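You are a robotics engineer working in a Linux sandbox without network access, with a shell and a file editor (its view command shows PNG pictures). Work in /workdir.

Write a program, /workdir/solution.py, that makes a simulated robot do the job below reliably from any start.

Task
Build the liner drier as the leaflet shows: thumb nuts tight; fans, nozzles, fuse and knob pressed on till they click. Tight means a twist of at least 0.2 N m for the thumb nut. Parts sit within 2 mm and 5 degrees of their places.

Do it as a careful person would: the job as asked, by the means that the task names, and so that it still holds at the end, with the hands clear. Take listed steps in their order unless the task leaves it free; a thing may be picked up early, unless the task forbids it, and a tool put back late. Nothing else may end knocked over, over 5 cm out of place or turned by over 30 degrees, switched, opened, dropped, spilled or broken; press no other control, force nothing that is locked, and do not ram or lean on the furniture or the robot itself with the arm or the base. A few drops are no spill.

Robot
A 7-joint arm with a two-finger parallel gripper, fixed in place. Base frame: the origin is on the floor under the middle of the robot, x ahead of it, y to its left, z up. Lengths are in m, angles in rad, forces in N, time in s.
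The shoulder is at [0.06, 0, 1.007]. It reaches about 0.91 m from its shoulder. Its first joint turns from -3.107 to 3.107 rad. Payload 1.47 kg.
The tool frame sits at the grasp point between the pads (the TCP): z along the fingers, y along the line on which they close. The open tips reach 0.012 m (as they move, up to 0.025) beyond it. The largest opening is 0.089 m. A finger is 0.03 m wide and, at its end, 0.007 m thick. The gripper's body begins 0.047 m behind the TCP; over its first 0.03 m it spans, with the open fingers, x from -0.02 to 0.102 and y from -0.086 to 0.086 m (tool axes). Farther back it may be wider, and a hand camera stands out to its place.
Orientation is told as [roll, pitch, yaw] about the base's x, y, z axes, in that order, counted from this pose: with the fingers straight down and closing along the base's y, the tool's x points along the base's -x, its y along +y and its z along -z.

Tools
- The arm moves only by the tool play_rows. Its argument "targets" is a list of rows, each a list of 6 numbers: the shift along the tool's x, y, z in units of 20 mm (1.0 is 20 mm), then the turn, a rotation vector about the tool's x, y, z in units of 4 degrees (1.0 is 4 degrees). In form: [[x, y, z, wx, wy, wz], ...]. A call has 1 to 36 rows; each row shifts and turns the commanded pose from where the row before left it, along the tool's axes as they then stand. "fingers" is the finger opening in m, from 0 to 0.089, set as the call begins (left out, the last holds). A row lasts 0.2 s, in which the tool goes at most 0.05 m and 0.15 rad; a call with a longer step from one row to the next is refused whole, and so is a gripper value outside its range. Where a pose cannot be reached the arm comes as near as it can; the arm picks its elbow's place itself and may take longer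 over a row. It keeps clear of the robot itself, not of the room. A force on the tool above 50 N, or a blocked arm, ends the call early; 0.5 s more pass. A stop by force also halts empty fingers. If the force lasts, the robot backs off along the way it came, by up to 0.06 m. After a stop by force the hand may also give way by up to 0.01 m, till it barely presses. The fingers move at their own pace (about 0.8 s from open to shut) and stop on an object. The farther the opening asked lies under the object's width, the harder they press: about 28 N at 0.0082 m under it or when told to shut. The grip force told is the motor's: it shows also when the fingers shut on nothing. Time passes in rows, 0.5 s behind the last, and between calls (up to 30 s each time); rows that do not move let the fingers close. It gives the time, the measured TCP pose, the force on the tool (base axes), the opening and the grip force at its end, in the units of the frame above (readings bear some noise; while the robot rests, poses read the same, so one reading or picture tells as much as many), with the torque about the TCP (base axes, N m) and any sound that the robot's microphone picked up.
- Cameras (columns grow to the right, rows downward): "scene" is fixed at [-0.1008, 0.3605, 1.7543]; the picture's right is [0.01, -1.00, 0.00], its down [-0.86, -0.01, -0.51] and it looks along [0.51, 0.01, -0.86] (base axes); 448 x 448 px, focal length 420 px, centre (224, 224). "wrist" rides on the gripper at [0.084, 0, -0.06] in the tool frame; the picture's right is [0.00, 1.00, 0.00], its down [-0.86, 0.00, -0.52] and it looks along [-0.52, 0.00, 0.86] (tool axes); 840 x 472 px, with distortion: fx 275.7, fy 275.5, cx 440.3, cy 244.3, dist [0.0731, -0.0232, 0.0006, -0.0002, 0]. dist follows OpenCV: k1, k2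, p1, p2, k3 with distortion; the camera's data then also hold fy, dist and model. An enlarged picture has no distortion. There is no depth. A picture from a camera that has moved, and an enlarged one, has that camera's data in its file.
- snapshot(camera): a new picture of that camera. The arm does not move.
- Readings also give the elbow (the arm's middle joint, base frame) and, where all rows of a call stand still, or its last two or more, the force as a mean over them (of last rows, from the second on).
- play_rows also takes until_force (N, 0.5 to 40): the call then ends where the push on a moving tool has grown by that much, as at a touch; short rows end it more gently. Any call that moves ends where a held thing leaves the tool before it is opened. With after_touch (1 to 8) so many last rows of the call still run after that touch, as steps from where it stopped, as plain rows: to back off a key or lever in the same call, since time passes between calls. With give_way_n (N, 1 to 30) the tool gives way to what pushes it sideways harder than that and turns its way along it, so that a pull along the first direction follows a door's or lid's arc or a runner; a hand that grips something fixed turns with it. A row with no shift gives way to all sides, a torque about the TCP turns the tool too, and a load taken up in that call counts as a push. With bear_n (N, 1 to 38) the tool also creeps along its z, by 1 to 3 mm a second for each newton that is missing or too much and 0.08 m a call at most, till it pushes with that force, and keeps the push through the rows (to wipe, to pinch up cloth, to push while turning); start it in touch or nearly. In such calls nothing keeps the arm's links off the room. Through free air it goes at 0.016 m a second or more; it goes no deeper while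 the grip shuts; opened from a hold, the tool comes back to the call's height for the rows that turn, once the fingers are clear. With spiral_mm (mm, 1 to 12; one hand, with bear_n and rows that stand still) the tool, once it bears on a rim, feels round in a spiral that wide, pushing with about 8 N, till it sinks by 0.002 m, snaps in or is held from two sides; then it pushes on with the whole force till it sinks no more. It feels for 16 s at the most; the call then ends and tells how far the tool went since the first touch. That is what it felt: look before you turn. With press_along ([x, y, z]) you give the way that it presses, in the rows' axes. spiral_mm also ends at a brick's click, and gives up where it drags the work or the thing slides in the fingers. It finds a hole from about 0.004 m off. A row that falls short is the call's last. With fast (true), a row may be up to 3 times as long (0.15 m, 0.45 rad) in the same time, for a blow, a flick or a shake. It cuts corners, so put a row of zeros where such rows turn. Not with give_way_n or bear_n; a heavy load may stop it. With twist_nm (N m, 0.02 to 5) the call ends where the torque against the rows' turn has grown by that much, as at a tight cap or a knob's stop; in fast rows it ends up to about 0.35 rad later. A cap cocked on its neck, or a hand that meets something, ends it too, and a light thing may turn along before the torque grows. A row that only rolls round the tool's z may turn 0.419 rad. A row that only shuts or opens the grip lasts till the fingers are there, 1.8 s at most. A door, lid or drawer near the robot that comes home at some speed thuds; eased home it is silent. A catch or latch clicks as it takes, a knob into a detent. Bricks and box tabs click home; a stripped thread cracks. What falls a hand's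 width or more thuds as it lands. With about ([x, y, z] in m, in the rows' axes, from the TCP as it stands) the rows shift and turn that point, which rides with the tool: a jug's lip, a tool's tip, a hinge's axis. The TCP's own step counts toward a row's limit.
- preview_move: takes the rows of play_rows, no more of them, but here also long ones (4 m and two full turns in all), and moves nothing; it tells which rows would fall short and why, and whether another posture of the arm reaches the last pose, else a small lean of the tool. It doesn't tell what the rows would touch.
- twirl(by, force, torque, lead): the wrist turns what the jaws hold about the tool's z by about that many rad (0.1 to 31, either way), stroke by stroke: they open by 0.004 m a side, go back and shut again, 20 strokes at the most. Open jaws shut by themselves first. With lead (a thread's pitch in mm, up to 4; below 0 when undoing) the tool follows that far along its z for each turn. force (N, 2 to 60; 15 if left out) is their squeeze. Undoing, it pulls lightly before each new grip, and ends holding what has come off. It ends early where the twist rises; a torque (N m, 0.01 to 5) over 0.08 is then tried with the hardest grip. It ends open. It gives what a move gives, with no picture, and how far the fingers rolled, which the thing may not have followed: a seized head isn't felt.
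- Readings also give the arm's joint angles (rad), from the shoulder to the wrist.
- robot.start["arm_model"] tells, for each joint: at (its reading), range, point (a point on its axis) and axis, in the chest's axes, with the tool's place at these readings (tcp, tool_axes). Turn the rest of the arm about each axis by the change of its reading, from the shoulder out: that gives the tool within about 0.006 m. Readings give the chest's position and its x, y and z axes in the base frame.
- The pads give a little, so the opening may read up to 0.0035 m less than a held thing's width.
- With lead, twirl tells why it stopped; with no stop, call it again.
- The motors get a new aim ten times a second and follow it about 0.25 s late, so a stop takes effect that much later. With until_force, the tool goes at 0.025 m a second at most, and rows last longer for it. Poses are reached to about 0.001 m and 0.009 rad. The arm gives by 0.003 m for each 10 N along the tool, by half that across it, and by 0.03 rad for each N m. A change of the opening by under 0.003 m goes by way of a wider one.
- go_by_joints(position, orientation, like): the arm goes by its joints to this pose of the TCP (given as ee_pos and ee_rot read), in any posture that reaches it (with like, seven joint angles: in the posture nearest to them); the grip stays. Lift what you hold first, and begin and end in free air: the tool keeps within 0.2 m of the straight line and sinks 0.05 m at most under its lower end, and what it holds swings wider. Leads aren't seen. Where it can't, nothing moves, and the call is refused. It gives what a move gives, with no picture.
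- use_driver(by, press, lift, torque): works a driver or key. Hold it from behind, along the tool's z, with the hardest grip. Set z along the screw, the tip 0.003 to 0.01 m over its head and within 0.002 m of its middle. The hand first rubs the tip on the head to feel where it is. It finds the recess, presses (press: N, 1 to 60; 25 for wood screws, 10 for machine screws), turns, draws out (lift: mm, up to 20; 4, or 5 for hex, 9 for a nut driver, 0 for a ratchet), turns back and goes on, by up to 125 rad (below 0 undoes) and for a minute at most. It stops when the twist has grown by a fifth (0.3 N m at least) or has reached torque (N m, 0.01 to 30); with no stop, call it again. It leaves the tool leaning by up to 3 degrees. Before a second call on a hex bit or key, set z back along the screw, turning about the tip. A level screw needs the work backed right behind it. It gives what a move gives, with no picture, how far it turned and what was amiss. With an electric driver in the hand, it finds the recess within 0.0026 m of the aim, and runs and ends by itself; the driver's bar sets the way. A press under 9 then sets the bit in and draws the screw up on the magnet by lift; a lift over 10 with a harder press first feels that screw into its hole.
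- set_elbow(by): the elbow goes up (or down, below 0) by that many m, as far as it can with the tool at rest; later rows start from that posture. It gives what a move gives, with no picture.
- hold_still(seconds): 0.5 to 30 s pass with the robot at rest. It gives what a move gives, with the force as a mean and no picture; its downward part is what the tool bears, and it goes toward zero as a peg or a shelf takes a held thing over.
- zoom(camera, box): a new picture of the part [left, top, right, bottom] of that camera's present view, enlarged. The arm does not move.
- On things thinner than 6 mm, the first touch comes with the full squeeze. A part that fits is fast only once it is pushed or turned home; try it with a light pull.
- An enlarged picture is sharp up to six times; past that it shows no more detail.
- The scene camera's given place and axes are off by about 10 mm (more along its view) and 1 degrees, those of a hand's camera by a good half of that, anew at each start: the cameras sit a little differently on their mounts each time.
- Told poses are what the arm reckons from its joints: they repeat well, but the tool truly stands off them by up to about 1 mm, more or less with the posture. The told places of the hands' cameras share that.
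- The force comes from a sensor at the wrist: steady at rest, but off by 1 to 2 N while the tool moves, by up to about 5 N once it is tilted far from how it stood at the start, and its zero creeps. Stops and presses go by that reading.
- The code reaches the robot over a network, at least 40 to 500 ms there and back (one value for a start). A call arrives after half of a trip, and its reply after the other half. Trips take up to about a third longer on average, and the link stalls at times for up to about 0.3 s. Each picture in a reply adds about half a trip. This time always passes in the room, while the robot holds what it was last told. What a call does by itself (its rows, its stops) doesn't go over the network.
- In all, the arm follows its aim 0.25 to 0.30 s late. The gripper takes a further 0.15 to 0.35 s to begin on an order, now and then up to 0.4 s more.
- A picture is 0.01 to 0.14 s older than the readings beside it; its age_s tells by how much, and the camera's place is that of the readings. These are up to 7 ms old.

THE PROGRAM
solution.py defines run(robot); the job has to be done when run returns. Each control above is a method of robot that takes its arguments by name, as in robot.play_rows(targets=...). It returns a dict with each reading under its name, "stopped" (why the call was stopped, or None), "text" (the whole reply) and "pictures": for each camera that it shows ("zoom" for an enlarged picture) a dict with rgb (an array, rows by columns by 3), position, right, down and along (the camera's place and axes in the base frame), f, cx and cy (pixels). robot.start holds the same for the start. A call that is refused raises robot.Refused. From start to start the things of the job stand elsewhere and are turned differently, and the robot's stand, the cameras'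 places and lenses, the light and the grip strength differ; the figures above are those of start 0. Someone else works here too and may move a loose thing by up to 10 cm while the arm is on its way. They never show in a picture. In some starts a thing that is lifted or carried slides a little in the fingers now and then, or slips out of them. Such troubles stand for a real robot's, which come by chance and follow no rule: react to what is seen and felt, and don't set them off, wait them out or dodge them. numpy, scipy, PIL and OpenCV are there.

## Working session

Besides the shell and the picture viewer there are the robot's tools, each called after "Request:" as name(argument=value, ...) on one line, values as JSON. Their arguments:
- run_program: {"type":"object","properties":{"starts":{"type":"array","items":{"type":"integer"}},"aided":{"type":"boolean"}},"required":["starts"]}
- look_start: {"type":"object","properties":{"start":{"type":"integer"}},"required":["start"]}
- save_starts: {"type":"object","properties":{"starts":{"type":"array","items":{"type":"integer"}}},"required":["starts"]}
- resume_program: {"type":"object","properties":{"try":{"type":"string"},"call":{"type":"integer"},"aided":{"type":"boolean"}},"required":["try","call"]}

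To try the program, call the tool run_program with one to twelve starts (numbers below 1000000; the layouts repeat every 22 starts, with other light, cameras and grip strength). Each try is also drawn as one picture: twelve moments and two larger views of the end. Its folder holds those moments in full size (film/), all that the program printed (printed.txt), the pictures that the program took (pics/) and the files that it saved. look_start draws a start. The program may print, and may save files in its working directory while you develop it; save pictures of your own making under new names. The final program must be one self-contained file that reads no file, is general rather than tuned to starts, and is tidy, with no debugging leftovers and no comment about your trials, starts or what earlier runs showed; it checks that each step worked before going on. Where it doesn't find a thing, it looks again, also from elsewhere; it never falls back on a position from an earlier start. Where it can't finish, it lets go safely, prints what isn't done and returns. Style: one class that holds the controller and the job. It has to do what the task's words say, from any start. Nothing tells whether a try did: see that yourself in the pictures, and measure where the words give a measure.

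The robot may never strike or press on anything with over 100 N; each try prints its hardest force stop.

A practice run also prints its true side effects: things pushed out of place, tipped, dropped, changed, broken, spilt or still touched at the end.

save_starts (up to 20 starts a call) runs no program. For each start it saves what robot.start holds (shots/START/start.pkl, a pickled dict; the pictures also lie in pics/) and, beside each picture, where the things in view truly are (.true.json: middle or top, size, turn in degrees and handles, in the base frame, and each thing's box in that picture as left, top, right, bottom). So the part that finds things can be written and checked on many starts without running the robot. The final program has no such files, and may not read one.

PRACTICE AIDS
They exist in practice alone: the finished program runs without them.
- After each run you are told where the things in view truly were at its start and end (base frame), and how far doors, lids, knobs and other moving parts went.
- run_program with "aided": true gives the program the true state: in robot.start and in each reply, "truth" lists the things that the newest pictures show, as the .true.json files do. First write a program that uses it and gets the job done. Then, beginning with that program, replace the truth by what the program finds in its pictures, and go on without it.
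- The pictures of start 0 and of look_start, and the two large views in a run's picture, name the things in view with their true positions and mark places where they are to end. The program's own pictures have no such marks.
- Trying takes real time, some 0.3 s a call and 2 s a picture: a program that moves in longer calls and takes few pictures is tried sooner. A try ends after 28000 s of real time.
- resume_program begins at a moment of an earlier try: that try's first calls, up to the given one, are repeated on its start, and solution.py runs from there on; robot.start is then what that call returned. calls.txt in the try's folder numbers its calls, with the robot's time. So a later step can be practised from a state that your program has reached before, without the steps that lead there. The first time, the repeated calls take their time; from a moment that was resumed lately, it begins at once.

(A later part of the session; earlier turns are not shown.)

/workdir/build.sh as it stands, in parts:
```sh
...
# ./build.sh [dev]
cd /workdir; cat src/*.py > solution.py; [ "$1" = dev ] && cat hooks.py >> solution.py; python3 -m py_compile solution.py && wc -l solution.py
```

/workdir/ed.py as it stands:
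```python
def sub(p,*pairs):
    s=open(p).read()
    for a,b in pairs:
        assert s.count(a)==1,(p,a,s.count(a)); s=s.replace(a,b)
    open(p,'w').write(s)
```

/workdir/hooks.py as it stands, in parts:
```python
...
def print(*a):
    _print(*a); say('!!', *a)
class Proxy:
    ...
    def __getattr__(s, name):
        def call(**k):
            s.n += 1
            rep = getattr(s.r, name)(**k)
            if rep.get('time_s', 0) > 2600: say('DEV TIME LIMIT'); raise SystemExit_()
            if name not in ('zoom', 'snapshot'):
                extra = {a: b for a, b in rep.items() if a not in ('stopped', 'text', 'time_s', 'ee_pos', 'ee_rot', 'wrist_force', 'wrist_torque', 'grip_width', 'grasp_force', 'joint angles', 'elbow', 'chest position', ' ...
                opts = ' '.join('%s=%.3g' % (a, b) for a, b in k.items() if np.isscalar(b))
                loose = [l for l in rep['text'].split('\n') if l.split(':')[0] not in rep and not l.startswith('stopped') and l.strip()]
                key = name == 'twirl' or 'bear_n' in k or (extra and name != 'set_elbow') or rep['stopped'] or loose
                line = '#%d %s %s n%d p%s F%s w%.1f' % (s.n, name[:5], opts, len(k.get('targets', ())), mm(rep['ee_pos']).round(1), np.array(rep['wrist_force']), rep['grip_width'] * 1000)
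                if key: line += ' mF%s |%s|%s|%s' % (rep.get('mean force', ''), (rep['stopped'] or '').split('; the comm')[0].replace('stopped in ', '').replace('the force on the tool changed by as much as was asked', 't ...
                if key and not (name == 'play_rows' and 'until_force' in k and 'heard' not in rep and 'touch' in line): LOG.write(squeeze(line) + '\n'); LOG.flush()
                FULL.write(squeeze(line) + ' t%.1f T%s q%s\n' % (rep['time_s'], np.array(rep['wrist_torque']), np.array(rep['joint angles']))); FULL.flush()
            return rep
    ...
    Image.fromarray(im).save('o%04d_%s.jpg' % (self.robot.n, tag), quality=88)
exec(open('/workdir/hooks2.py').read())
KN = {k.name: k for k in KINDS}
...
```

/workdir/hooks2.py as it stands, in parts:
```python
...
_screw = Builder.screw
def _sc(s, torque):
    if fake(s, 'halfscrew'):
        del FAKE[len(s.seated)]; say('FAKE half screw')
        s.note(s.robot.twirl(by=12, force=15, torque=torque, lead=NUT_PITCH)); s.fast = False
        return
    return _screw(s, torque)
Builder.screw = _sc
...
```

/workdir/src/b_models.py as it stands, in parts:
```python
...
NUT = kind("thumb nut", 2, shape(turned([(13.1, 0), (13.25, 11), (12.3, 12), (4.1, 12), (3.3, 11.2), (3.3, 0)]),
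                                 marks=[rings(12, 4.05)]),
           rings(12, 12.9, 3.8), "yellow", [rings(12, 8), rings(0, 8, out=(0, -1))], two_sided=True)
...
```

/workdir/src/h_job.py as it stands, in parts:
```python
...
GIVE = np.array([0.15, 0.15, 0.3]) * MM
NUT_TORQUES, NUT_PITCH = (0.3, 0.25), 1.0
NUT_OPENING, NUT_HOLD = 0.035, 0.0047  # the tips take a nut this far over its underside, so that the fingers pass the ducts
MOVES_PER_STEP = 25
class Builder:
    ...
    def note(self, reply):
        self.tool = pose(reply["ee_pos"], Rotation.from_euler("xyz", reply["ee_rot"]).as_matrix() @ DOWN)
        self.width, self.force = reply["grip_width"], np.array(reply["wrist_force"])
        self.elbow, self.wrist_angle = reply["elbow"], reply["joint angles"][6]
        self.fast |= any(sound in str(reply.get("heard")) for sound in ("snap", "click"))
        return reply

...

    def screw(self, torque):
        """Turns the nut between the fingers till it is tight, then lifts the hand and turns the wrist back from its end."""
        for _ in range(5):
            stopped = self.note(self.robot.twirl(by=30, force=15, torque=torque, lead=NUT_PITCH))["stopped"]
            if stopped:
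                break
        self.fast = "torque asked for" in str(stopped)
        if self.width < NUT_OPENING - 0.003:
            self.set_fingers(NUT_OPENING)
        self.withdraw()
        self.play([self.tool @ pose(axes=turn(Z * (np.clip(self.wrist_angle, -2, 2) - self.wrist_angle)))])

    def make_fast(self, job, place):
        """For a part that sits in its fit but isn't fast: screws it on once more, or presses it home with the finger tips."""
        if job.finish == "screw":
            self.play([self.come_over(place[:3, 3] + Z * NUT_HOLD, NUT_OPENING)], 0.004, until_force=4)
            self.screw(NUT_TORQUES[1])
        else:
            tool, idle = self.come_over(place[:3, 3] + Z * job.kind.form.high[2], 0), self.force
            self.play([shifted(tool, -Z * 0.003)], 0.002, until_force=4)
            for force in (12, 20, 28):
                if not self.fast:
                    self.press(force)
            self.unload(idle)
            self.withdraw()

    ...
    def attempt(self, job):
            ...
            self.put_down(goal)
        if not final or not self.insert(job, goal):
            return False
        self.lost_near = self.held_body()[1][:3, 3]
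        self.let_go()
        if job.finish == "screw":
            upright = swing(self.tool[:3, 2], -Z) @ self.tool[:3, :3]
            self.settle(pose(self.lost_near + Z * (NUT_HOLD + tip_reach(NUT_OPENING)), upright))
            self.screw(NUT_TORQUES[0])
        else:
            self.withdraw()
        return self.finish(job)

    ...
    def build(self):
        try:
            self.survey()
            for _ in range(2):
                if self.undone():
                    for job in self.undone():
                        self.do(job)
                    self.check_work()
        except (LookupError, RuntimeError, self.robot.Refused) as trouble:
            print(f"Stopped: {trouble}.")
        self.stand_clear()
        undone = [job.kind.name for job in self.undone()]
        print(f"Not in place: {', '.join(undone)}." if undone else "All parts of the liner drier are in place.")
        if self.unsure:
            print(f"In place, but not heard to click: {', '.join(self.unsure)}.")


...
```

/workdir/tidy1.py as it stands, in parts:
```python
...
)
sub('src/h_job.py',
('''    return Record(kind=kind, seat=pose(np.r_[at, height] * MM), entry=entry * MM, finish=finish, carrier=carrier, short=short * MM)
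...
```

```bash
cd /workdir && cat > solution.py <<'EOF'
import numpy as np
def run(robot):
    def show(tag, r):
        print(tag, 'z%.1f' % (r['ee_pos'][2]*1000), 'q7 %.2f' % r['joint angles'][6], 'w%.1f' % (r['grip_width']*1000), 'G%.1f' % r['grasp_force'], 'F', r['wrist_force'], 'Tz', r['wrist_torque'][2], (r['stopped'] or '')[:50], r.get('heard') or '')
        return r
    def call(tag, rows, **k): return show(tag, robot.play_rows(targets=rows, **k))
    print(robot.start['text'])
    for stroke in range(2):
        call('back', [[0,0,0,0,0,-5]]*(14 if stroke == 0 else 8))
        call('shut', [[0]*6], fingers=0)
        call('rest', [[0]*6]*3)
        if stroke == 0:
            call('roll', [[0,0,0.0025,0,0,4]]*10, twist_nm=0.06)
        for i in range(22 if stroke == 0 else 12):
            r = call('step', [[0,0,0,0,0,1.0 if stroke else 2.0]])
            if abs(r['wrist_torque'][2]) > 0.45: break
        call('open', [[0]*6], fingers=0.035)
    r = robot.twirl(by=5, force=15, torque=0.3, lead=0.01); show('twirl', r); print(r['text'])
EOF
```

```text
(no output)
```

Request:
resume_program(try="026_start41", call=216)

```text
start 41: the program ran to its end; ended at 565 s after 44 calls; force stops 0; side effects: none; picture: runs/027_start41/film.png
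truly, at the start (base frame, m): liner drier base middle [0.373, 0.354, 0.775], turned 44.0 degrees; fan motor middle [0.307, 0.509, 0.773], turned 88.0 degrees; air duct middle [0.214, 0.6, 0.781], turned -39.0 degrees; heater barrel middle [0.024, 0.544, 0.763], turned 36.0 degrees; fan motor middle [0.697, 0.185, 0.773], turned -117.0 degrees; air duct middle [0.633, 0.237, 0.781], turned 140.0 degrees; heater barrel middle [0.457, 0.075, 0.762], turned 32.0 degrees; clamp bar middle [0.627, 0.016, 0.752], turned 13.0 degrees; air filter middle [0.118, 0.507, 0.754], turned -45.0 degrees; fan middle [0.233, 0.478, 0.756], turned 114.0 degrees; nozzle middle [0.155, 0.672, 0.782], turned 74.0 degrees; thumb nut middle [0.199, 0.343, 0.746], turned 149.0 degrees; fan middle [0.579, 0.462, 0.748], turned -36.0 degrees; nozzle middle [0.885, 0.162, 0.763], turned -22.0 degrees; thumb nut middle [0.794, 0.022, 0.746], turned 60.0 degrees; timer knob middle [0.501, 0.225, 0.748], turned -81.0 degrees
truly, at the end (base frame, m): liner drier base middle [0.373, 0.354, 0.775], turned 44.0 degrees; air duct middle [0.446, 0.424, 0.818], turned -68.0 degrees; heater barrel middle [0.024, 0.544, 0.763], turned 36.0 degrees; air duct middle [0.301, 0.285, 0.818], turned 172.0 degrees; heater barrel middle [0.457, 0.075, 0.762], turned 32.0 degrees; clamp bar middle [0.373, 0.355, 0.793], turned 43.0 degrees; air filter middle [0.118, 0.507, 0.754], turned -45.0 degrees; nozzle middle [0.155, 0.672, 0.782], turned 74.0 degrees; thumb nut middle [0.354, 0.336, 0.804], turned 60.0 degrees; nozzle middle [0.885, 0.162, 0.763], turned -22.0 degrees; thumb nut middle [0.794, 0.022, 0.746], turned 60.0 degrees; timer knob middle [0.501, 0.225, 0.748], turned -81.0 degrees; green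 parts board middle [0.202, 0.562, 0.749], turned -45.0 degrees; beige parts board middle [0.628, 0.118, 0.744], turned -46.0 degrees; new pad middle [0.728, 0.375, 0.82], turned -45.0 degrees; clamp flange middle [0.728, 0.375, 0.837], turned -45.0 degrees
3.3, -0.5] Tz 0.23  
step z826.7 q7 1.80 w26.8 G21.9 F [-0.2, 0.6, -0.3] Tz 0.17  
step z826.6 q7 1.94 w26.8 G21.6 F [-0.3, 0.3, -0.6] Tz 0.1  
step z826.6 q7 2.08 w26.4 G21.6 F [0.6, 2.1, -0.5] Tz -0.02  
step z826.6 q7 2.21 w26.4 G21.8 F [0.3, 2.5, -0.7] Tz 0.22  
step z826.4 q7 2.35 w26.8 G21.7 F [-0.7, 0.5, -0.6] Tz 0.18  
step z826.4 q7 2.49 w26.8 G21.6 F [-0.1, 0.3, -0.5] Tz 0.1  
step z826.3 q7 2.63 w26.4 G21.7 F [-0.8, 0.4, -0.2] Tz 0.03  
step z826.3 q7 2.76 w26.4 G21.5 F [-0.6, 0.5, -0.5] Tz 0.21  
step z826.2 q7 2.90 w26.8 G21.9 F [-0.3, 0.5, -0.4] Tz 0.13  
step z826.2 q7 3.05 w26.8 G21.7 F [-0.9, 0.8, -0.5] Tz 0.03  
step z826.1 q7 3.05 w26.0 G22.0 F [-1.0, 0.1, -0.5] Tz 0.12  
step z826.2 q7 3.04 w26.8 G21.6 F [-2.9, -0.4, -0.7] Tz 0.2  
step z826.2 q7 3.05 w26.8 G22.3 F [-3.3, -0.2, 0.2] Tz 0.05  
step z826.4 q7 3.06 w26.8 G21.8 F [-1.0, 0.9, -0.6] Tz 0.02  
step z826.4 q7 3.05 w26.0 G22.7 F [-4.7, -0.8, 0.4] Tz 0.14  
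open z826.6 q7 3.06 w34.4 G0.0 F [-0.4, 0.6, -0.6] Tz 0.01  
back z826.3 q7 0.66 w34.4 G0.2 F [-0.5, 0.5, -0.8] Tz 0.0  
shut z826.4 q7 0.65 w26.8 G21.4 F [0.3, 1.2, -0.5] Tz 0.03  
rest z826.4 q7 0.65 w26.8 G22.0 F [-0.3, 1.2, -0.4] Tz -0.04  
step z826.4 q7 0.71 w26.4 G21.4 F [-0.3, 0.6, -0.8] Tz 0.01  
step z826.3 q7 0.77 w26.0 G22.0 F [-1.0, 0.8, -0.6] Tz 0.12  
step z826.3 q7 0.82 w26.4 G22.0 F [-0.7, 0.7, -0.4] Tz 0.22  
step z826.4 q7 0.88 w26.8 G21.6 F [0.1, 3.2, -0.8] Tz 0.23  
step z826.4 q7 0.95 w26.8 G22.1 F [-0.2, 2.7, -0.5] Tz 0.17  
step z826.4 q7 1.01 w26.8 G21.4 F [0.0, 3.1, -0.5] Tz 0.15  
step z826.4 q7 1.07 w26.8 G22.0 F [-0.5, 1.7, -0.6] Tz 0.09  
step z826.4 q7 1.14 w26.8 G21.7 F [-0.6, 0.8, -0.3] Tz 0.05  
step z826.5 q7 1.20 w26.4 G21.9 F [-0.9, 0.5, -0.6] Tz -0.02  
step z826.4 q7 1.26 w26.0 G22.4 F [-0.9, 0.6, -0.2] Tz 0.15  
step z826.4 q7 1.31 w26.4 G21.7 F [-0.4, 1.0, -0.5] Tz 0.24  
step z826.6 q7 1.37 w26.8 G22.0 F [0.6, 2.4, -0.8] Tz 0.2  
open z826.5 q7 1.38 w34.8 G0.1 F [-0.4, 0.3, -0.8] Tz 0.01  
twirl z826.7 q7 0.34 w40.8 G0.0 F [-0.8, 0.3, -0.7] Tz 0.01  
time_s: 564.5
ee_pos: [0.3544, 0.3359, 0.8267]
ee_rot: [-0.005, -0.005, -2.775]
wrist_force: [-0.8, 0.3, -0.7]
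mean force: [-0.8, 0.34, -0.54]
wrist_torque: [-0.04, -0.12, 0.01]
grip_width: 0.0408
grasp_force: 0.0
joint angles: [1.511, 0.185, -0.665, 2.307, 0.188, 0.7, 0.342]
elbow: [0.098, 0.0921, 1.2869]
chest position: [0.0001, -0.0, 1.007]
chest axes: [[1.0, 0.0, 0.0], [0.0, 1.0, 0.0], [0.0, 0.0, 1.0]]
fingers rolled: 4.992
strokes: 3
```

```bash
cd /workdir && head -32 runs/027_start41/printed.txt
```

```text
time_s: 484.1
ee_pos: [0.3543, 0.3363, 0.8277]
ee_rot: [0.002, -0.004, 1.241]
wrist_force: [-0.6, 0.3, -0.7]
mean force: [-0.54, 0.43, -0.61]
wrist_torque: [-0.04, -0.1, 0.01]
grip_width: 0.0404
grasp_force: 0.0
joint angles: [0.686, 0.143, 0.166, 2.313, -0.031, 0.686, 2.773]
elbow: [0.1259, 0.0651, 1.2901]
chest position: [0.0001, -0.0, 1.007]
chest axes: [[1.0, 0.0, 0.0], [0.0, 1.0, 0.0], [0.0, 0.0, 1.0]]
fingers rolled: 15.708
strokes: 6
back z827.5 q7 -2.04 w40.4 G0.2 F [-0.3, 0.3, -0.7] Tz 0.02  
shut z827.7 q7 -2.03 w26.8 G22.3 F [-0.5, 0.7, -0.6] Tz 0.03  
rest z827.7 q7 -2.03 w26.8 G21.5 F [-0.4, 0.8, -0.2] Tz 0.01  
roll z827.2 q7 0.71 w26.8 G21.5 F [-0.8, -0.2, 1.7] Tz -0.01  
step z827.2 q7 0.84 w26.8 G21.7 F [-1.5, 0.3, 2.3] Tz 0.04  
step z826.8 q7 0.98 w26.0 G21.8 F [0.1, 0.8, 0.3] Tz 0.08  
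step z826.8 q7 1.12 w26.0 G22.0 F [-0.2, 0.8, -0.2] Tz 0.11  
step z826.8 q7 1.25 w26.0 G21.8 F [-0.5, 0.9, -0.5] Tz 0.13  
step z826.7 q7 1.39 w26.0 G22.1 F [-0.5, 0.5, -0.5] Tz 0.13  
step z826.8 q7 1.52 w26.4 G21.7 F [0.0, 3.1, -0.5] Tz 0.21  
step z826.7 q7 1.65 w26.4 G22.0 F [0.1, 3.3, -0.5] Tz 0.23  
step z826.7 q7 1.80 w26.8 G21.9 F [-0.2, 0.6, -0.3] Tz 0.17  
step z826.6 q7 1.94 w26.8 G21.6 F [-0.3, 0.3, -0.6] Tz 0.1  
step z826.6 q7 2.08 w26.4 G21.6 F [0.6, 2.1, -0.5] Tz -0.02  
step z826.6 q7 2.21 w26.4 G21.8 F [0.3, 2.5, -0.7] Tz 0.22  
step z826.4 q7 2.35 w26.8 G21.7 F [-0.7, 0.5, -0.6] Tz 0.18  
step z826.4 q7 2.49 w26.8 G21.6 F [-0.1, 0.3, -0.5] Tz 0.1  
step z826.3 q7 2.63 w26.4 G21.7 F [-0.8, 0.4, -0.2] Tz 0.03  
```

```bash
cd /workdir && python3 - <<'EOF'
from ed import sub
sub('src/h_job.py',
('''NUT_TORQUES, NUT_PITCH = (0.3, 0.25), 1.0
''','''NUT_PITCH, NUT_TIGHT, TWIRL_STROKE = 1.0, 0.2, 2.6
NUT_TORQUES = 0.3, 0.26, 0.23, NUT_TIGHT, 0.1  # asked for in turn, as long as the pads slip on the nut
'''),
('''    def screw(self, torque):
        """Turns the nut between the fingers till it is tight, then lifts the hand and turns the wrist back from its end."""
        for _ in range(5):
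            stopped = self.note(self.robot.twirl(by=30, force=15, torque=torque, lead=NUT_PITCH))["stopped"]
            if stopped:
                break
        self.fast = "torque asked for" in str(stopped)
''','''    def twist(self, torque):
        """Turns the nut between the fingers till it bears this torque, and notes if it does. Tells whether the pads
        slipped on it short of that, which shows in strokes that end early."""
        for _ in range(4):
            reply = self.note(self.robot.twirl(by=30, force=15, torque=torque, lead=NUT_PITCH))
            self.fast = "torque asked for" in str(reply["stopped"])
            if reply["stopped"] or reply["fingers rolled"] < TWIRL_STROKE * (reply["strokes"] - 1):
                return not reply["stopped"]
        return False

    def screw(self):
        """Screws the nut between the fingers tight, then lifts the hand and turns the wrist back from its end."""
        for torque in NUT_TORQUES:
            if not self.twist(torque):
                break
        if self.fast and torque < NUT_TIGHT:
            self.unsure.append(NUT.name)
'''),
('''            self.screw(NUT_TORQUES[1])''','''            self.screw()'''),
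('''            self.screw(NUT_TORQUES[0])''','''            self.screw()'''),
('''In place, but not heard to click: ''','''In place, but not heard to click or felt to be tight: '''))
sub('hooks2.py',('def _sc(s, torque):','def _sc(s):'),('force=15, torque=torque, lead','force=15, torque=0.3, lead'),('return _screw(s, torque)','return _screw(s)'))
sub('hooks.py',("w%.1f' % (s.n,","w%.1f G%.0f' % (s.n,"),("rep['grip_width'] * 1000)","rep['grip_width'] * 1000, rep['grasp_force'])"))
EOF
./build.sh dev; ./R 026_start44 371 390 40 | cut -c1-150;  ./R 026_start41 442 500 100 | grep -v "^#" | cut -c1-150
```

```text
1996 solution.py
#372 play_ fingers=0.079 n13 p[218.2 547.7 872.7] F[0.7 0.9 -0.3] w78.7 t1019.5
   locate share 0.76 [0.1 0.02 0.52] [1.1 0.1 -0.1] tilt 91.1
#375 play_ n3 p[199.9 526.1 819.9] F[0.5 0.7 -0.6] w78.7 t1021.7
   locate share 0.75 [0.02 -0.11 -0.12] [-1. -0. 0.1] tilt 90.0
#377 play_ until_force=5 n10 p[187.5 514. 777.2] F[0.4 1.2 -0.7] w78.7 t1024.8
#378 play_ until_force=5 n4 p[186. 513.3 773.9] F[0.2 1.4 -0.5] w78.7 t1026.3
#379 play_ fingers=0 n1 p[186.1 513.4 773.7] F[0.6 0.9 -0.5] w70.1 t1028.4
#380 play_ n4 p[185.7 513.8 823.2] F[0.5 0.7 -0.4] w70.1 t1029.9
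   grip share 0.72 [-1. -0. -0.] [0.1 1. -0.1]
#382 play_ n28 p[610.3 88.6 814.2] F[-1.8 -1.8 -0.4] w69.8 t1037.3
   SLID share 0.15 [-15.8 0.1 11.1] [2.1 11.4 -1.1]
#384 play_ until_force=4 n3 p[609.9 88.7 813.3] F[-2.3 -2.1 -0.9] w0.0 mF |row 1: the held thing left the tool t1039.0
   !! filter: the part has slipped out of the fingers
#385 play_ fingers=0.089 n16 p[611.1 62.8 983.1] F[-0.6 -1.1 -0.3] w88.3 t1043.1
#387 play_ fingers=0.089 n9 p[522.9 -19.5 958.2] F[-1.3 -1.8 0.5] w88.3 t1045.8
   review 388 gone [] new [('filter', 0.62, [607.0, 98.0, 754.0], 90)] missing []
   plan 4.14 grip [-0. -20. 33.] [51. -51. 79.] r0.57 lean 24
#389 play_ fingers=0.079 n32 p[652.4 32.5 873.6] F[-0.5 -1.5 -0.3] w78.4 t1055.0
   locate share 0.73 [0.01 -0.88 -1.17] [-0.7 0. 0. ] tilt 89.3
   locate share 0.68 [-0.43 -0.39 -0.06] [0.4 -0.6 -0. ] tilt 105.3
   locate share 0.73 [0.84 -0.22 -0.11] [-0.5 0.5 0. ] tilt 105.9
   !! nozzle: the part has slipped out of the fingers
   review 455 gone [] new [('nozzle', 0.52, [828.0, 161.0, 773.0], 106)] missing []
   plan 1.22 loose grip [-11. 0. 5.] [-0. -130. -0.] r0.79 lean 25
   locate share 0.63 [0.26 -0.7 -0.13] [0.5 0.1 0. ] tilt 105.5
   locate share 0.71 [0.24 0.61 0.29] [-0.5 0.1 -0. ] tilt 106.0
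   grip share 0.62 [-0.1 0.3 -0.1] [-3.8 0.7 -2.9]
   grip share 0.71 [0.3 0.8 -0. ] [-0.7 -1.3 -0.4]
   put down 471
   plan 5.13 grip [-17. 0. 26.] [0. -65. 0.] r0.60 lean 40
   MOVED share 0.74 [-1.62 8.48 -0.51] [4.4 -0.4 -0. ] tilt 104.8
   plan 5.04 grip [-17. 0. 29.] [0. -65. 0.] r0.61 lean 40
   locate share 0.69 [0.22 0.01 -0.63] [-0. 0.2 -0. ] tilt 104.9
   locate share 0.78 [-0.41 -0.11 1.01] [0. -0.5 0. ] tilt 104.5
   grip share 0.65 [-0.2 0.9 0.1] [-0.2 0.1 -0.3]
   grip share 0.67 [2. -0.2 0.2] [-0. 0. -0.]
   put down 491
   plan 0.23 final grip [0. 0. 32.] [0. 0. 0.] r0.49 lean 0
   locate share 0.62 [-0.49 -0.46 0.06] [-0. 0. 0.] tilt 0.0
   locate share 0.75 [0.09 0.01 -0. ] [0. 0. -0.] tilt 0.0
   grip share 0.70 [0.3 -0.1 -1.7] [0.1 0.4 -0. ]
```

Request:
run_program(starts=[55,58,59,54,60,45,47,49])

```text
start 55: the program ran to its end; ended at 1202 s after 502 calls; force stops 0; side effects: none; picture: runs/028_start55/film.png
truly, at the start (base frame, m): liner drier base middle [0.537, 0.032, 0.775], turned 18.0 degrees; fan motor middle [0.358, 0.258, 0.765], turned 149.0 degrees; air duct middle [0.627, 0.343, 0.781], turned -89.0 degrees; heater barrel middle [0.533, 0.342, 0.766], turned -89.0 degrees; fan motor middle [0.376, -0.302, 0.765], turned -51.0 degrees; air duct middle [0.571, -0.239, 0.781], turned -68.0 degrees; heater barrel middle [0.469, -0.321, 0.766], turned -67.0 degrees; clamp bar middle [0.419, -0.173, 0.752], turned -117.0 degrees; air filter middle [0.436, 0.361, 0.754], turned -89.0 degrees; fan middle [0.448, 0.493, 0.748], turned -63.0 degrees; nozzle middle [0.594, 0.429, 0.782], turned -89.0 degrees; thumb nut middle [0.7, 0.391, 0.746], turned -137.0 degrees; fan middle [0.558, -0.467, 0.748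], turned -34.0 degrees; nozzle middle [0.635, -0.395, 0.779], turned 71.0 degrees; thumb nut middle [0.679, -0.172, 0.752], turned 162.0 degrees; timer knob middle [0.453, -0.419, 0.748], turned -115.0 degrees
truly, at the end (base frame, m): liner drier base middle [0.536, 0.032, 0.775], turned 18.0 degrees; air duct middle [0.631, 0.064, 0.818], turned -115.0 degrees; heater barrel middle [0.631, 0.064, 0.861], turned -118.0 degrees; air duct middle [0.442, 0.001, 0.818], turned -47.0 degrees; heater barrel middle [0.442, 0.001, 0.861], turned -29.0 degrees; clamp bar middle [0.537, 0.032, 0.793], turned 18.0 degrees; air filter middle [0.517, 0.09, 0.788], turned -162.0 degrees; fan middle [0.632, 0.064, 0.813], turned -145.0 degrees; nozzle middle [0.442, 0.001, 0.906], turned -133.0 degrees; thumb nut middle [0.512, 0.024, 0.804], turned -24.0 degrees; nozzle middle [0.63, 0.064, 0.906], turned 142.0 degrees; thumb nut middle [0.561, 0.041, 0.804], turned 8.0 degrees; timer knob middle [0.588, -0.012, 0.794], turned -48.0 degrees; fuse carrier middle [0.521, -0.034, 0.784], turned 163.0 degrees; spindle thumb nut middle [0.78, -0.15, 0.849], turned -90.0 degrees; clamp flange middle [0.78, -0.15, 0.837], turned -90.0 degrees
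All parts of the liner drier are in place.

start 58: the program ran to its end; ended at 1080 s after 485 calls; force stops 0; side effects: none; picture: runs/028_start58/film.png
truly, at the start (base frame, m): liner drier base middle [0.461, 0.334, 0.775], turned -42.0 degrees; fan motor middle [0.584, 0.39, 0.765], turned -29.0 degrees; air duct middle [0.32, 0.621, 0.781], turned 154.0 degrees; heater barrel middle [0.219, 0.508, 0.766], turned 98.0 degrees; fan motor middle [0.636, 0.236, 0.773], turned 56.0 degrees; air duct middle [0.6, -0.041, 0.78], turned -28.0 degrees; heater barrel middle [0.68, 0.163, 0.766], turned 48.0 degrees; clamp bar middle [0.497, 0.086, 0.752], turned 164.0 degrees; air filter middle [0.153, 0.472, 0.754], turned -45.0 degrees; fan middle [0.233, 0.696, 0.756], turned -103.0 degrees; nozzle middle [0.07, 0.463, 0.774], turned 49.0 degrees; thumb nut middle [0.406, 0.542, 0.754], turned 83.0 degrees; fan middle [0.325, 0.252, 0.748], turned 128.0 degrees; nozzle middle [0.766, 0.05, 0.782], turned 5.0 degrees; thumb nut middle [0.677, -0.066, 0.754], turned 55.0 degrees; timer knob middle [0.82, -0.027, 0.748], turned 86.0 degrees
truly, at the end (base frame, m): liner drier base middle [0.461, 0.333, 0.775], turned -42.0 degrees; air duct middle [0.387, 0.4, 0.818], turned 138.0 degrees; heater barrel middle [0.388, 0.399, 0.861], turned 83.0 degrees; air duct middle [0.536, 0.267, 0.818], turned 32.0 degrees; heater barrel middle [0.535, 0.267, 0.861], turned 67.0 degrees; clamp bar middle [0.461, 0.333, 0.793], turned 138.0 degrees; air filter middle [0.501, 0.378, 0.788], turned -42.0 degrees; nozzle middle [0.388, 0.399, 0.906], turned 20.0 degrees; thumb nut middle [0.48, 0.316, 0.804], turned 28.0 degrees; nozzle middle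 [0.534, 0.266, 0.907], turned 36.0 degrees; thumb nut middle [0.441, 0.351, 0.804], turned 61.0 degrees; timer knob middle [0.448, 0.267, 0.794], turned 151.0 degrees; fuse carrier middle [0.396, 0.313, 0.784], turned -141.0 degrees; green parts board middle [0.237, 0.527, 0.749], turned -45.0 degrees
fan: the fingers didn't close on the part
All parts of the liner drier are in place.

start 59: the program ran to its end; ended at 1079 s after 470 calls; force stops 0; side effects: none; picture: runs/028_start59/film.png
truly, at the start (base frame, m): liner drier base middle [0.537, 0.255, 0.775], turned -45.0 degrees; fan motor middle [0.513, 0.114, 0.765], turned -16.0 degrees; air duct middle [0.402, 0.569, 0.779], turned -49.0 degrees; heater barrel middle [0.371, 0.423, 0.766], turned -10.0 degrees; fan motor middle [0.844, 0.004, 0.773], turned -114.0 degrees; air duct middle [0.696, 0.331, 0.773], turned -172.0 degrees; heater barrel middle [0.6, -0.072, 0.758], turned -44.0 degrees; clamp bar middle [0.87, 0.085, 0.752], turned -64.0 degrees; air filter middle [0.224, 0.401, 0.754], turned -45.0 degrees; fan middle [0.336, 0.616, 0.756], turned 83.0 degrees; nozzle middle [0.274, 0.494, 0.782], turned 89.0 degrees; thumb nut middle [0.463, 0.446, 0.754], turned 99.0 degrees; fan middle [0.776, 0.028, 0.756], turned 93.0 degrees; nozzle middle [0.917, -0.112, 0.774], turned 17.0 degrees; thumb nut middle [0.718, -0.064, 0.754], turned -167.0 degrees; timer knob middle [0.542, 0.046, 0.748], turned -158.0 degrees
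truly, at the end (base frame, m): liner drier base middle [0.537, 0.254, 0.775], turned -45.0 degrees; air duct middle [0.608, 0.184, 0.818], turned 127.0 degrees; heater barrel middle [0.466, 0.325, 0.861], turned -22.0 degrees; air duct middle [0.466, 0.325, 0.818], turned -158.0 degrees; heater barrel middle [0.608, 0.184, 0.861], turned -17.0 degrees; clamp bar middle [0.537, 0.255, 0.793], turned -45.0 degrees; air filter middle [0.58, 0.298, 0.788], turned -45.0 degrees; nozzle middle [0.466, 0.325, 0.906], turned 87.0 degrees; thumb nut middle [0.519, 0.273, 0.804], turned 74.0 degrees; nozzle middle [0.607, 0.184, 0.906], turned -75.0 degrees; thumb nut middle [0.556, 0.236, 0.804], turned 166.0 degrees; timer knob middle [0.521, 0.189, 0.794], turned -99.0 degrees; fuse carrier middle [0.472, 0.238, 0.784], turned -79.0 degrees; green parts board middle [0.308, 0.456, 0.749], turned -45.0 degrees
All parts of the liner drier are in place.

start 54: the program ran to its end; ended at 1124 s after 491 calls; force stops 0; side effects: none; picture: runs/028_start54/film.png
truly, at the start (base frame, m): liner drier base middle [0.544, 0.311, 0.775], turned -42.0 degrees; fan motor middle [0.401, 0.612, 0.773], turned 178.0 degrees; air duct middle [0.363, 0.271, 0.773], turned 174.0 degrees; heater barrel middle [0.327, 0.541, 0.766], turned 9.0 degrees; fan motor middle [0.781, 0.027, 0.773], turned -50.0 degrees; air duct middle [0.804, 0.161, 0.781], turned -45.0 degrees; heater barrel middle [0.722, 0.132, 0.766], turned -144.0 degrees; clamp bar middle [0.73, 0.303, 0.749], turned 144.0 degrees; air filter middle [0.224, 0.472, 0.754], turned -45.0 degrees; fan middle [0.148, 0.498, 0.756], turned -126.0 degrees; nozzle middle [0.333, 0.68, 0.782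], turned -51.0 degrees; thumb nut middle [0.257, 0.344, 0.746], turned 5.0 degrees; fan middle [0.497, 0.12, 0.748], turned 17.0 degrees; nozzle middle [0.923, 0.113, 0.779], turned -61.0 degrees; thumb nut middle [0.691, -0.098, 0.746], turned 71.0 degrees; timer knob middle [0.691, 0.059, 0.756], turned -48.0 degrees
truly, at the end (base frame, m): liner drier base middle [0.544, 0.311, 0.775], turned -42.0 degrees; air duct middle [0.471, 0.378, 0.818], turned 173.0 degrees; heater barrel middle [0.619, 0.244, 0.861], turned -32.0 degrees; air duct middle [0.619, 0.244, 0.818], turned -32.0 degrees; heater barrel middle [0.471, 0.377, 0.861], turned -107.0 degrees; clamp bar middle [0.545, 0.311, 0.793], turned 138.0 degrees; air filter middle [0.585, 0.356, 0.788], turned 138.0 degrees; nozzle middle [0.47, 0.377, 0.906], turned -85.0 degrees; thumb nut middle [0.564, 0.294, 0.804], turned -13.0 degrees; nozzle middle [0.619, 0.244, 0.907], turned -161.0 degrees; thumb nut middle [0.525, 0.329, 0.804], turned 22.0 degrees; timer knob middle [0.532, 0.245, 0.794], turned -6.0 degrees; fuse carrier middle [0.48, 0.291, 0.784], turned -160.0 degrees
All parts of the liner drier are in place.

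start 60: the program ran to its end; ended at 1403 s after 611 calls; force stops 0; side effects: none; picture: runs/028_start60/film.png
truly, at the start (base frame, m): liner drier base middle [0.537, 0.325, 0.775], turned -45.0 degrees; fan motor middle [0.434, 0.16, 0.765], turned 165.0 degrees; air duct middle [0.34, 0.295, 0.773], turned 41.0 degrees; heater barrel middle [0.372, 0.491, 0.766], turned 128.0 degrees; fan motor middle [0.729, 0.308, 0.765], turned -50.0 degrees; air duct middle [0.742, 0.166, 0.781], turned 169.0 degrees; heater barrel middle [0.577, 0.051, 0.763], turned -164.0 degrees; clamp bar middle [0.843, -0.064, 0.749], turned -72.0 degrees; air filter middle [0.224, 0.472, 0.754], turned -45.0 degrees; fan middle [0.587, 0.467, 0.748], turned -40.0 degrees; nozzle middle [0.388, 0.634, 0.782], turned -5.0 degrees; thumb nut middle [0.719, 0.394, 0.746], turned 74.0 degrees; fan middle [0.496, 0.132, 0.748], turned 119.0 degrees; nozzle middle [0.901, 0.057, 0.779], turned 50.0 degrees; thumb nut middle [0.736, -0.129, 0.746], turned 119.0 degrees; timer knob middle [0.718, 0.013, 0.756], turned -67.0 degrees
truly, at the end (base frame, m): 
clamp bar: the part has slipped out of the fingers
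knob: the part has slipped out of the fingers
heater barrel: the part has slipped out of the fingers
All parts of the liner drier are in place.

start 45: the program ran to its end; ended at 1134 s after 489 calls; force stops 0; side effects: none; picture: runs/028_start45/film.png
truly, at the start (base frame, m): liner drier base middle [0.361, 0.361, 0.775], turned -45.0 degrees; fan motor middle [0.154, 0.314, 0.765], turned 99.0 degrees; air duct middle [0.106, 0.638, 0.781], turned -132.0 degrees; heater barrel middle [0.159, 0.471, 0.766], turned 170.0 degrees; fan motor middle [0.54, 0.328, 0.754], turned -129.0 degrees; air duct middle [0.497, 0.436, 0.773], turned 78.0 degrees; heater barrel middle [0.587, 0.095, 0.766], turned -121.0 degrees; clamp bar middle [0.498, 0.0, 0.752], turned -176.0 degrees; air filter middle [0.05, 0.508, 0.754], turned -43.0 degrees; fan middle [0.317, 0.207, 0.748], turned -31.0 degrees; nozzle middle [0.138, 0.712, 0.782], turned -48.0 degrees; thumb nut middle [0.205, 0.675, 0.754], turned -37.0 degrees; fan middle [0.356, 0.146, 0.748], turned 178.0 degrees; nozzle middle [0.653, -0.028, 0.774], turned 13.0 degrees; thumb nut middle [0.229, 0.261, 0.746], turned -41.0 degrees; timer knob middle [0.73, 0.111, 0.753], turned 48.0 degrees
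truly, at the end (base frame, m): liner drier base middle [0.361, 0.361, 0.775], turned -45.0 degrees; air duct middle [0.431, 0.291, 0.818], turned 177.0 degrees; heater barrel middle [0.43, 0.291, 0.861], turned 135.0 degrees; air duct middle [0.29, 0.431, 0.818], turned 91.0 degrees; heater barrel middle [0.289, 0.431, 0.861], turned -71.0 degrees; clamp bar middle [0.36, 0.361, 0.793], turned -45.0 degrees; air filter middle [0.404, 0.403, 0.788], turned -45.0 degrees; nozzle middle [0.43, 0.291, 0.906], turned -92.0 degrees; thumb nut middle [0.342, 0.379, 0.804], turned -66.0 degrees; nozzle middle [0.289, 0.43, 0.906], turned 70.0 degrees; thumb nut middle [0.379, 0.342, 0.804], turned -120.0 degrees; timer knob middle [0.344, 0.295, 0.794], turned 3.0 degrees; fuse carrier middle [0.295, 0.344, 0.784], turned 87.0 degrees; spindle thumb nut middle [0.658, 0.375, 0.849], turned -45.0 degrees; clamp flange middle [0.658, 0.375, 0.837], turned -45.0 degrees; new pad middle [0.658, 0.375, 0.82], turned -45.0 degrees
All parts of the liner drier are in place.

start 47: the program ran to its end; ended at 1117 s after 507 calls; force stops 0; side effects: none; picture: runs/028_start47/film.png
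truly, at the start (base frame, m): liner drier base middle [0.431, 0.361, 0.775], turned -45.0 degrees; fan motor middle [0.211, 0.761, 0.765], turned 146.0 degrees; air duct middle [0.267, 0.627, 0.781], turned -45.0 degrees; heater barrel middle [0.154, 0.614, 0.766], turned 31.0 degrees; fan motor middle [0.529, 0.066, 0.773], turned 104.0 degrees; air duct middle [0.68, 0.039, 0.781], turned 45.0 degrees; heater barrel middle [0.501, 0.153, 0.766], turned -14.0 degrees; clamp bar middle [0.529, -0.02, 0.744], turned -38.0 degrees; air filter middle [0.118, 0.507, 0.754], turned -45.0 degrees; fan middle [0.236, 0.31, 0.748], turned -141.0 degrees; nozzle middle [0.015, 0.466, 0.774], turned -73.0 degrees; thumb nut middle [0.472, 0.483, 0.746], turned -31.0 degrees; fan middle [0.339, 0.261, 0.748], turned -122.0 degrees; nozzle middle [0.788, 0.086, 0.779], turned -33.0 degrees; thumb nut middle [0.611, 0.35, 0.746], turned -28.0 degrees; timer knob middle [0.383, 0.174, 0.748], turned 119.0 degrees
truly, at the end (base frame, m): liner drier base middle [0.431, 0.361, 0.775], turned -45.0 degrees; air duct middle [0.502, 0.289, 0.818], turned -93.0 degrees; heater barrel middle [0.502, 0.289, 0.861], turned 15.0 degrees; air duct middle [0.361, 0.431, 0.818], turned 93.0 degrees; heater barrel middle [0.361, 0.431, 0.861], turned 23.0 degrees; clamp bar middle [0.432, 0.361, 0.793], turned 135.0 degrees; air filter middle [0.474, 0.404, 0.788], turned 135.0 degrees; nozzle middle [0.361, 0.43, 0.906], turned -113.0 degrees; thumb nut middle [0.45, 0.342, 0.804], turned -1.0 degrees; nozzle middle [0.501, 0.289, 0.907], turned 2.0 degrees; thumb nut middle [0.413, 0.379, 0.804], turned -121.0 degrees; timer knob middle [0.415, 0.295, 0.794], turned 133.0 degrees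; fuse carrier middle [0.366, 0.344, 0.784], turned 131.0 degrees; spindle thumb nut middle [0.728, 0.375, 0.849], turned -45.0 degrees; clamp flange middle [0.728, 0.375, 0.837], turned -45.0 degrees
duct: the part has slipped out of the fingers
clamp bar: the part has slipped out of the fingers
thumb nut: the part has slipped out of the fingers
All parts of the liner drier are in place.

start 49: the program ran to its end; ended at 1092 s after 470 calls; force stops 0; side effects: none; picture: runs/028_start49/film.png
truly, at the start (base frame, m): liner drier base middle [0.431, 0.431, 0.775], turned -45.0 degrees; fan motor middle [0.313, 0.571, 0.773], turned -89.0 degrees; air duct middle [0.229, 0.69, 0.781], turned 80.0 degrees; heater barrel middle [0.082, 0.517, 0.758], turned -53.0 degrees; fan motor middle [0.803, 0.199, 0.773], turned 172.0 degrees; air duct middle [0.697, 0.25, 0.781], turned 43.0 degrees; heater barrel middle [0.343, 0.295, 0.758], turned 60.0 degrees; clamp bar middle [0.601, 0.075, 0.752], turned 159.0 degrees; air filter middle [0.118, 0.578, 0.754], turned -45.0 degrees; fan middle [0.33, 0.72, 0.751], turned -105.0 degrees; nozzle middle [0.039, 0.612, 0.782], turned -33.0 degrees; thumb nut middle [0.24, 0.379, 0.746], turned 13.0 degrees; fan middle [0.578, 0.294, 0.756], turned 91.0 degrees; nozzle middle [0.739, 0.075, 0.774], turned -73.0 degrees; thumb nut middle [0.598, 0.46, 0.746], turned -112.0 degrees; timer knob middle [0.55, 0.226, 0.756], turned 126.0 degrees
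truly, at the end (base frame, m): liner drier base middle [0.43, 0.43, 0.775], turned -45.0 degrees; air duct middle [0.501, 0.361, 0.818], turned 42.0 degrees; heater barrel middle [0.359, 0.501, 0.861], turned -73.0 degrees; air duct middle [0.359, 0.501, 0.818], turned 83.0 degrees; heater barrel middle [0.501, 0.361, 0.861], turned 62.0 degrees; clamp bar middle [0.43, 0.431, 0.793], turned -45.0 degrees; air filter middle [0.473, 0.473, 0.788], turned 135.0 degrees; nozzle middle [0.5, 0.36, 0.907], turned -90.0 degrees; thumb nut middle [0.411, 0.449, 0.804], turned 21.0 degrees; nozzle middle [0.359, 0.501, 0.906], turned -26.0 degrees; thumb nut middle [0.449, 0.412, 0.804], turned -145.0 degrees; timer knob middle [0.414, 0.364, 0.794], turned 149.0 degrees; fuse carrier middle [0.364, 0.413, 0.784], turned -45.0 degrees
motor: the part has slipped out of the fingers
All parts of the liner drier are in place.
```

```bash
cd /workdir; cp -r src src_028; ./S 028 | sed -E 's/ (sp\*|touch\*|sp|b8\[[-0-9,]*\]\*?|b12\[[-0-9,]*\]\*);//g; s/\[[0-9]+ [a-z]+ @[0-9]+\] \[/[/g; s/ LOW base share 0.4[0-9];//g'; for r in runs/028*; do grep -m1 -o "fingers=0 .* G[0-9]*" $r/full.txt | grep -o "G[0-9]*"; done | tr '\n' ' '
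```

```text
## 028_start45
 scan 20; [1 mot @49] plan0.40L r0.59 l0; put down 65; plan4.70 r0.44 l50; put down 83; [3 fan @135] [6 cla @207] inspect NOT clam share 0.82 [-1.31 -0.59 2.61] [0.1 0.8 0.2] tilt 0.8; [7 thu @235] tw; tw; tw!; [8 thu @265] plan0.62 r0.31 l4; tw; tw; tw!; [9 kno @294] plan2.08 r0.69 l10; [11 fil @350] plan4.77 r0.51 l24; put down 366; [13 hea @407] LOW base share 0.50; [15 noz @457] !! All parts of the liner drier are in place.; end cpu 82;
## 028_start47
 scan 19; [1 mot @52] plan1.86 r0.77 l15; [3 fan @103] [5 duc @149] SLID share 0.18 [-13.7 0.8 0.2] [-0. -14.5 0. ]; #160 row 1: the held thing left the tool; !! duct: the part has slipped out of the fingers; review 164 gone [] new [('duct', 0.64, [268.0, 628.0, 748.0], 0)] missing []; [6 cla @189] #204 row 13: the held thing left the tool; !! clamp bar: the part has slipped out of the fingers; inspect NOT clam share 0.07 [0.14 0.57 -3.36] [-0.5 0.7 1.5] tilt 0.8; inspect NOT clam share 0.17 [-1.04 0.58 20.03] [1. 10.6 3.4] tilt 10.6; review 216 gone [] new [('clamp bar', 0.72, [458.0, 382.0, 785.0], 0)] missing []; [7 thu @238] !! thumb nut: the part has slipped out of the fingers; review 251 gone [] new [('thumb nut', 0.55, [611.0, 350.0, 740.0], 0)] missing []; tw; tw; tw!; [8 thu @282] tw; tw; tw!; [10 fus @337] [11 fil @365] plan4.53 r0.52 l24; put down 381; [13 hea @425] LOW base share 0.50; [15 noz @475] plan1.71 r0.73 l10; !! All parts of the liner drier are in place.; end cpu 81;
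## 028_start49
 scan 19; [0 mot @27] !! motor: the part has slipped out of the fingers; review 41 gone [] new [('motor', 0.54, [314.0, 571.0, 748.0], 0)] missing []; [1 mot @66] plan1.64 r0.76 l10; [3 fan @116] plan2.52 r0.77 l22; put down 134; [7 thu @227] tw; tw; tw!; [8 thu @255] tw; tw; tw!; [10 fus @310] [11 fil @336] plan4.04 r0.59 l24; put down 352; [13 hea @397] [15 noz @441] !! All parts of the liner drier are in place.; end cpu 76;
## 028_start54
 scan 19; [2 fan @72] [6 cla @166] plan none; shoved 173; review 177 gone [] new [('clamp bar', 0.75, [731.0, 307.0, 740.0], 0)] missing []; plan none; shoved 184; review 188 gone [] new [('clamp bar', 0.77, [726.0, 324.0, 740.0], 0)] missing []; plan2.03 r0.72 l4; [7 thu @211] tw; tw; tw!; [8 thu @238] tw; tw; tw!; [10 fus @291] [11 fil @318] plan0.22L r0.50 l0; put down 334; plan3.95 r0.62 l59; put down 350; [13 hea @394] [15 noz @444] plan3.76 r0.85 l39; put down 460; !! All parts of the liner drier are in place.; end cpu 105;
## 028_start55
 scan 19; [2 fan @72] [7 thu @192] plan1.74 r0.75 l24; put down 208; tw; tw; tw!; [8 thu @239] plan3.95 r0.65 l7; SLID share 0.67 [-0.5 -0.1 2.6] [0.2 -0.4 -0.2]; put down 256; tw; tw; tw!; [10 fus @308] [11 fil @336] plan0.29L r0.52 l4; put down 353; plan4.14 r0.60 l54; SLID share 0.57 [-3.3 -0.3 0.8] [0.1 -8.1 -0.1]; put down 369; review 371 gone ['filter'] new [('filter', 0.86, [549.0, -165.0, 746.0], 2)] missing []; [14 noz @441] b12[-2,0,11]; b16[-2,0,14]*; [15 noz @470] plan1.16 r0.69 l10; !! All parts of the liner drier are in place.; end cpu 89;
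## 028_start58
 scan 20; [2 fan @76] !! fan: the fingers didn't close on the part; review 89 gone [] new [('fan', 0.58, [339.0, 202.0, 740.0], 0)] missing []; [6 cla @184] [7 thu @207] tw; tw; tw!; [8 thu @239] tw; tw; tw!; [9 kno @270] plan1.84 r0.76 l9; [11 fil @325] plan0.21L r0.48 l0; SLID share 0.53 [-3.3 -1.4 4.4] [-0.1 0.5 0.1]; put down 341; plan4.14 r0.63 l25; SLID share 0.76 [2. -1.1 2.6] [-0.6 -0.1 -0.8]; put down 357; [14 noz @426] [15 noz @453] !! All parts of the liner drier are in place.; end cpu 85;
## 028_start59
 scan 20; [1 mot @52] plan1.99 r0.78 l20; [3 fan @99] [6 cla @171] plan none; shoved 178; review 182 gone [] new [('clamp bar', 0.78, [789.0, 36.0, 748.0], 0)] missing []; plan1.03 r0.73 l4; [7 thu @204] tw; tw; tw!; [8 thu @235] tw; tw; tw!; [10 fus @286] [11 fil @314] plan5.42L r0.45 l26; put down 330; [12 hea @351] LOW base share 0.50; [15 noz @422] plan3.27 r0.85 l40; put down 439; !! All parts of the liner drier are in place.; end cpu 92;
## 028_start60
 scan 19; [1 mot @53] plan1.06 r0.73 l10; [3 fan @106] [6 cla @178] plan3.45 r0.76 l17; plan2.94L r0.78 l15; SLID share 0.35 [-13.2 -1.7 2.5] [1. -73.5 10. ]; #192 row 1: the held thing left the tool; !! clamp bar: the part has slipped out of the fingers; review 196 gone [] new [('clamp bar', 0.74, [854.0, -60.0, 740.0], 0)] missing []; plan none; shoved 203; review 207 gone [] new [('clamp bar', 0.72, [830.0, -52.0, 742.0], 5)] missing []; plan1.98 r0.76 l10; [7 thu @230] tw; tw; tw it turns too hard, or the strokes slip, at about 0.27 N m; MAKE FAST 261; tw!; [8 thu @268] plan1.34 r0.77 l14; put down 286; tw; tw; tw; tw!; [9 kno @317] #328 row 13: the held thing left the tool {'heard': 'thud'}; !! knob: the part has slipped out of the fingers; review 332 gone [] new [('knob', 0.55, [627.0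, 160.0, 753.0], 90)] missing []; plan0.78L r0.59 l0; put down 348; plan3.56L r0.46 l9; put down 364; review 366 gone ['knob'] new [('knob', 0.67, [297.0, 402.0, 748.0], 0)] missing []; SLID share 0.65 [-0.3 0.3 -5.4] [-0.1 -0.1 0. ]; put down 382; #403  {'heard': 'pop'}; [10 fus @408] plan1.06 r0.72 l0; [11 fil @436] plan3.98 r0.51 l24; put down 452; [12 hea @475] #486 row 8: the held thing left the tool; !! heater barrel: the part has slipped out of the fingers; review 490 gone [] new [('heater barrel', 0.63, [369.0, 489.0, 748.0], 0)] missing []; [15 noz @561] plan2.59 r0.83 l34; put down 577; b12[-2,-1,11]; b16[-2,-1,14]*; !! All parts of the liner drier are in place.; end cpu 123;
G28 G28 G28 G27 G28 G28 G28 G28 
```

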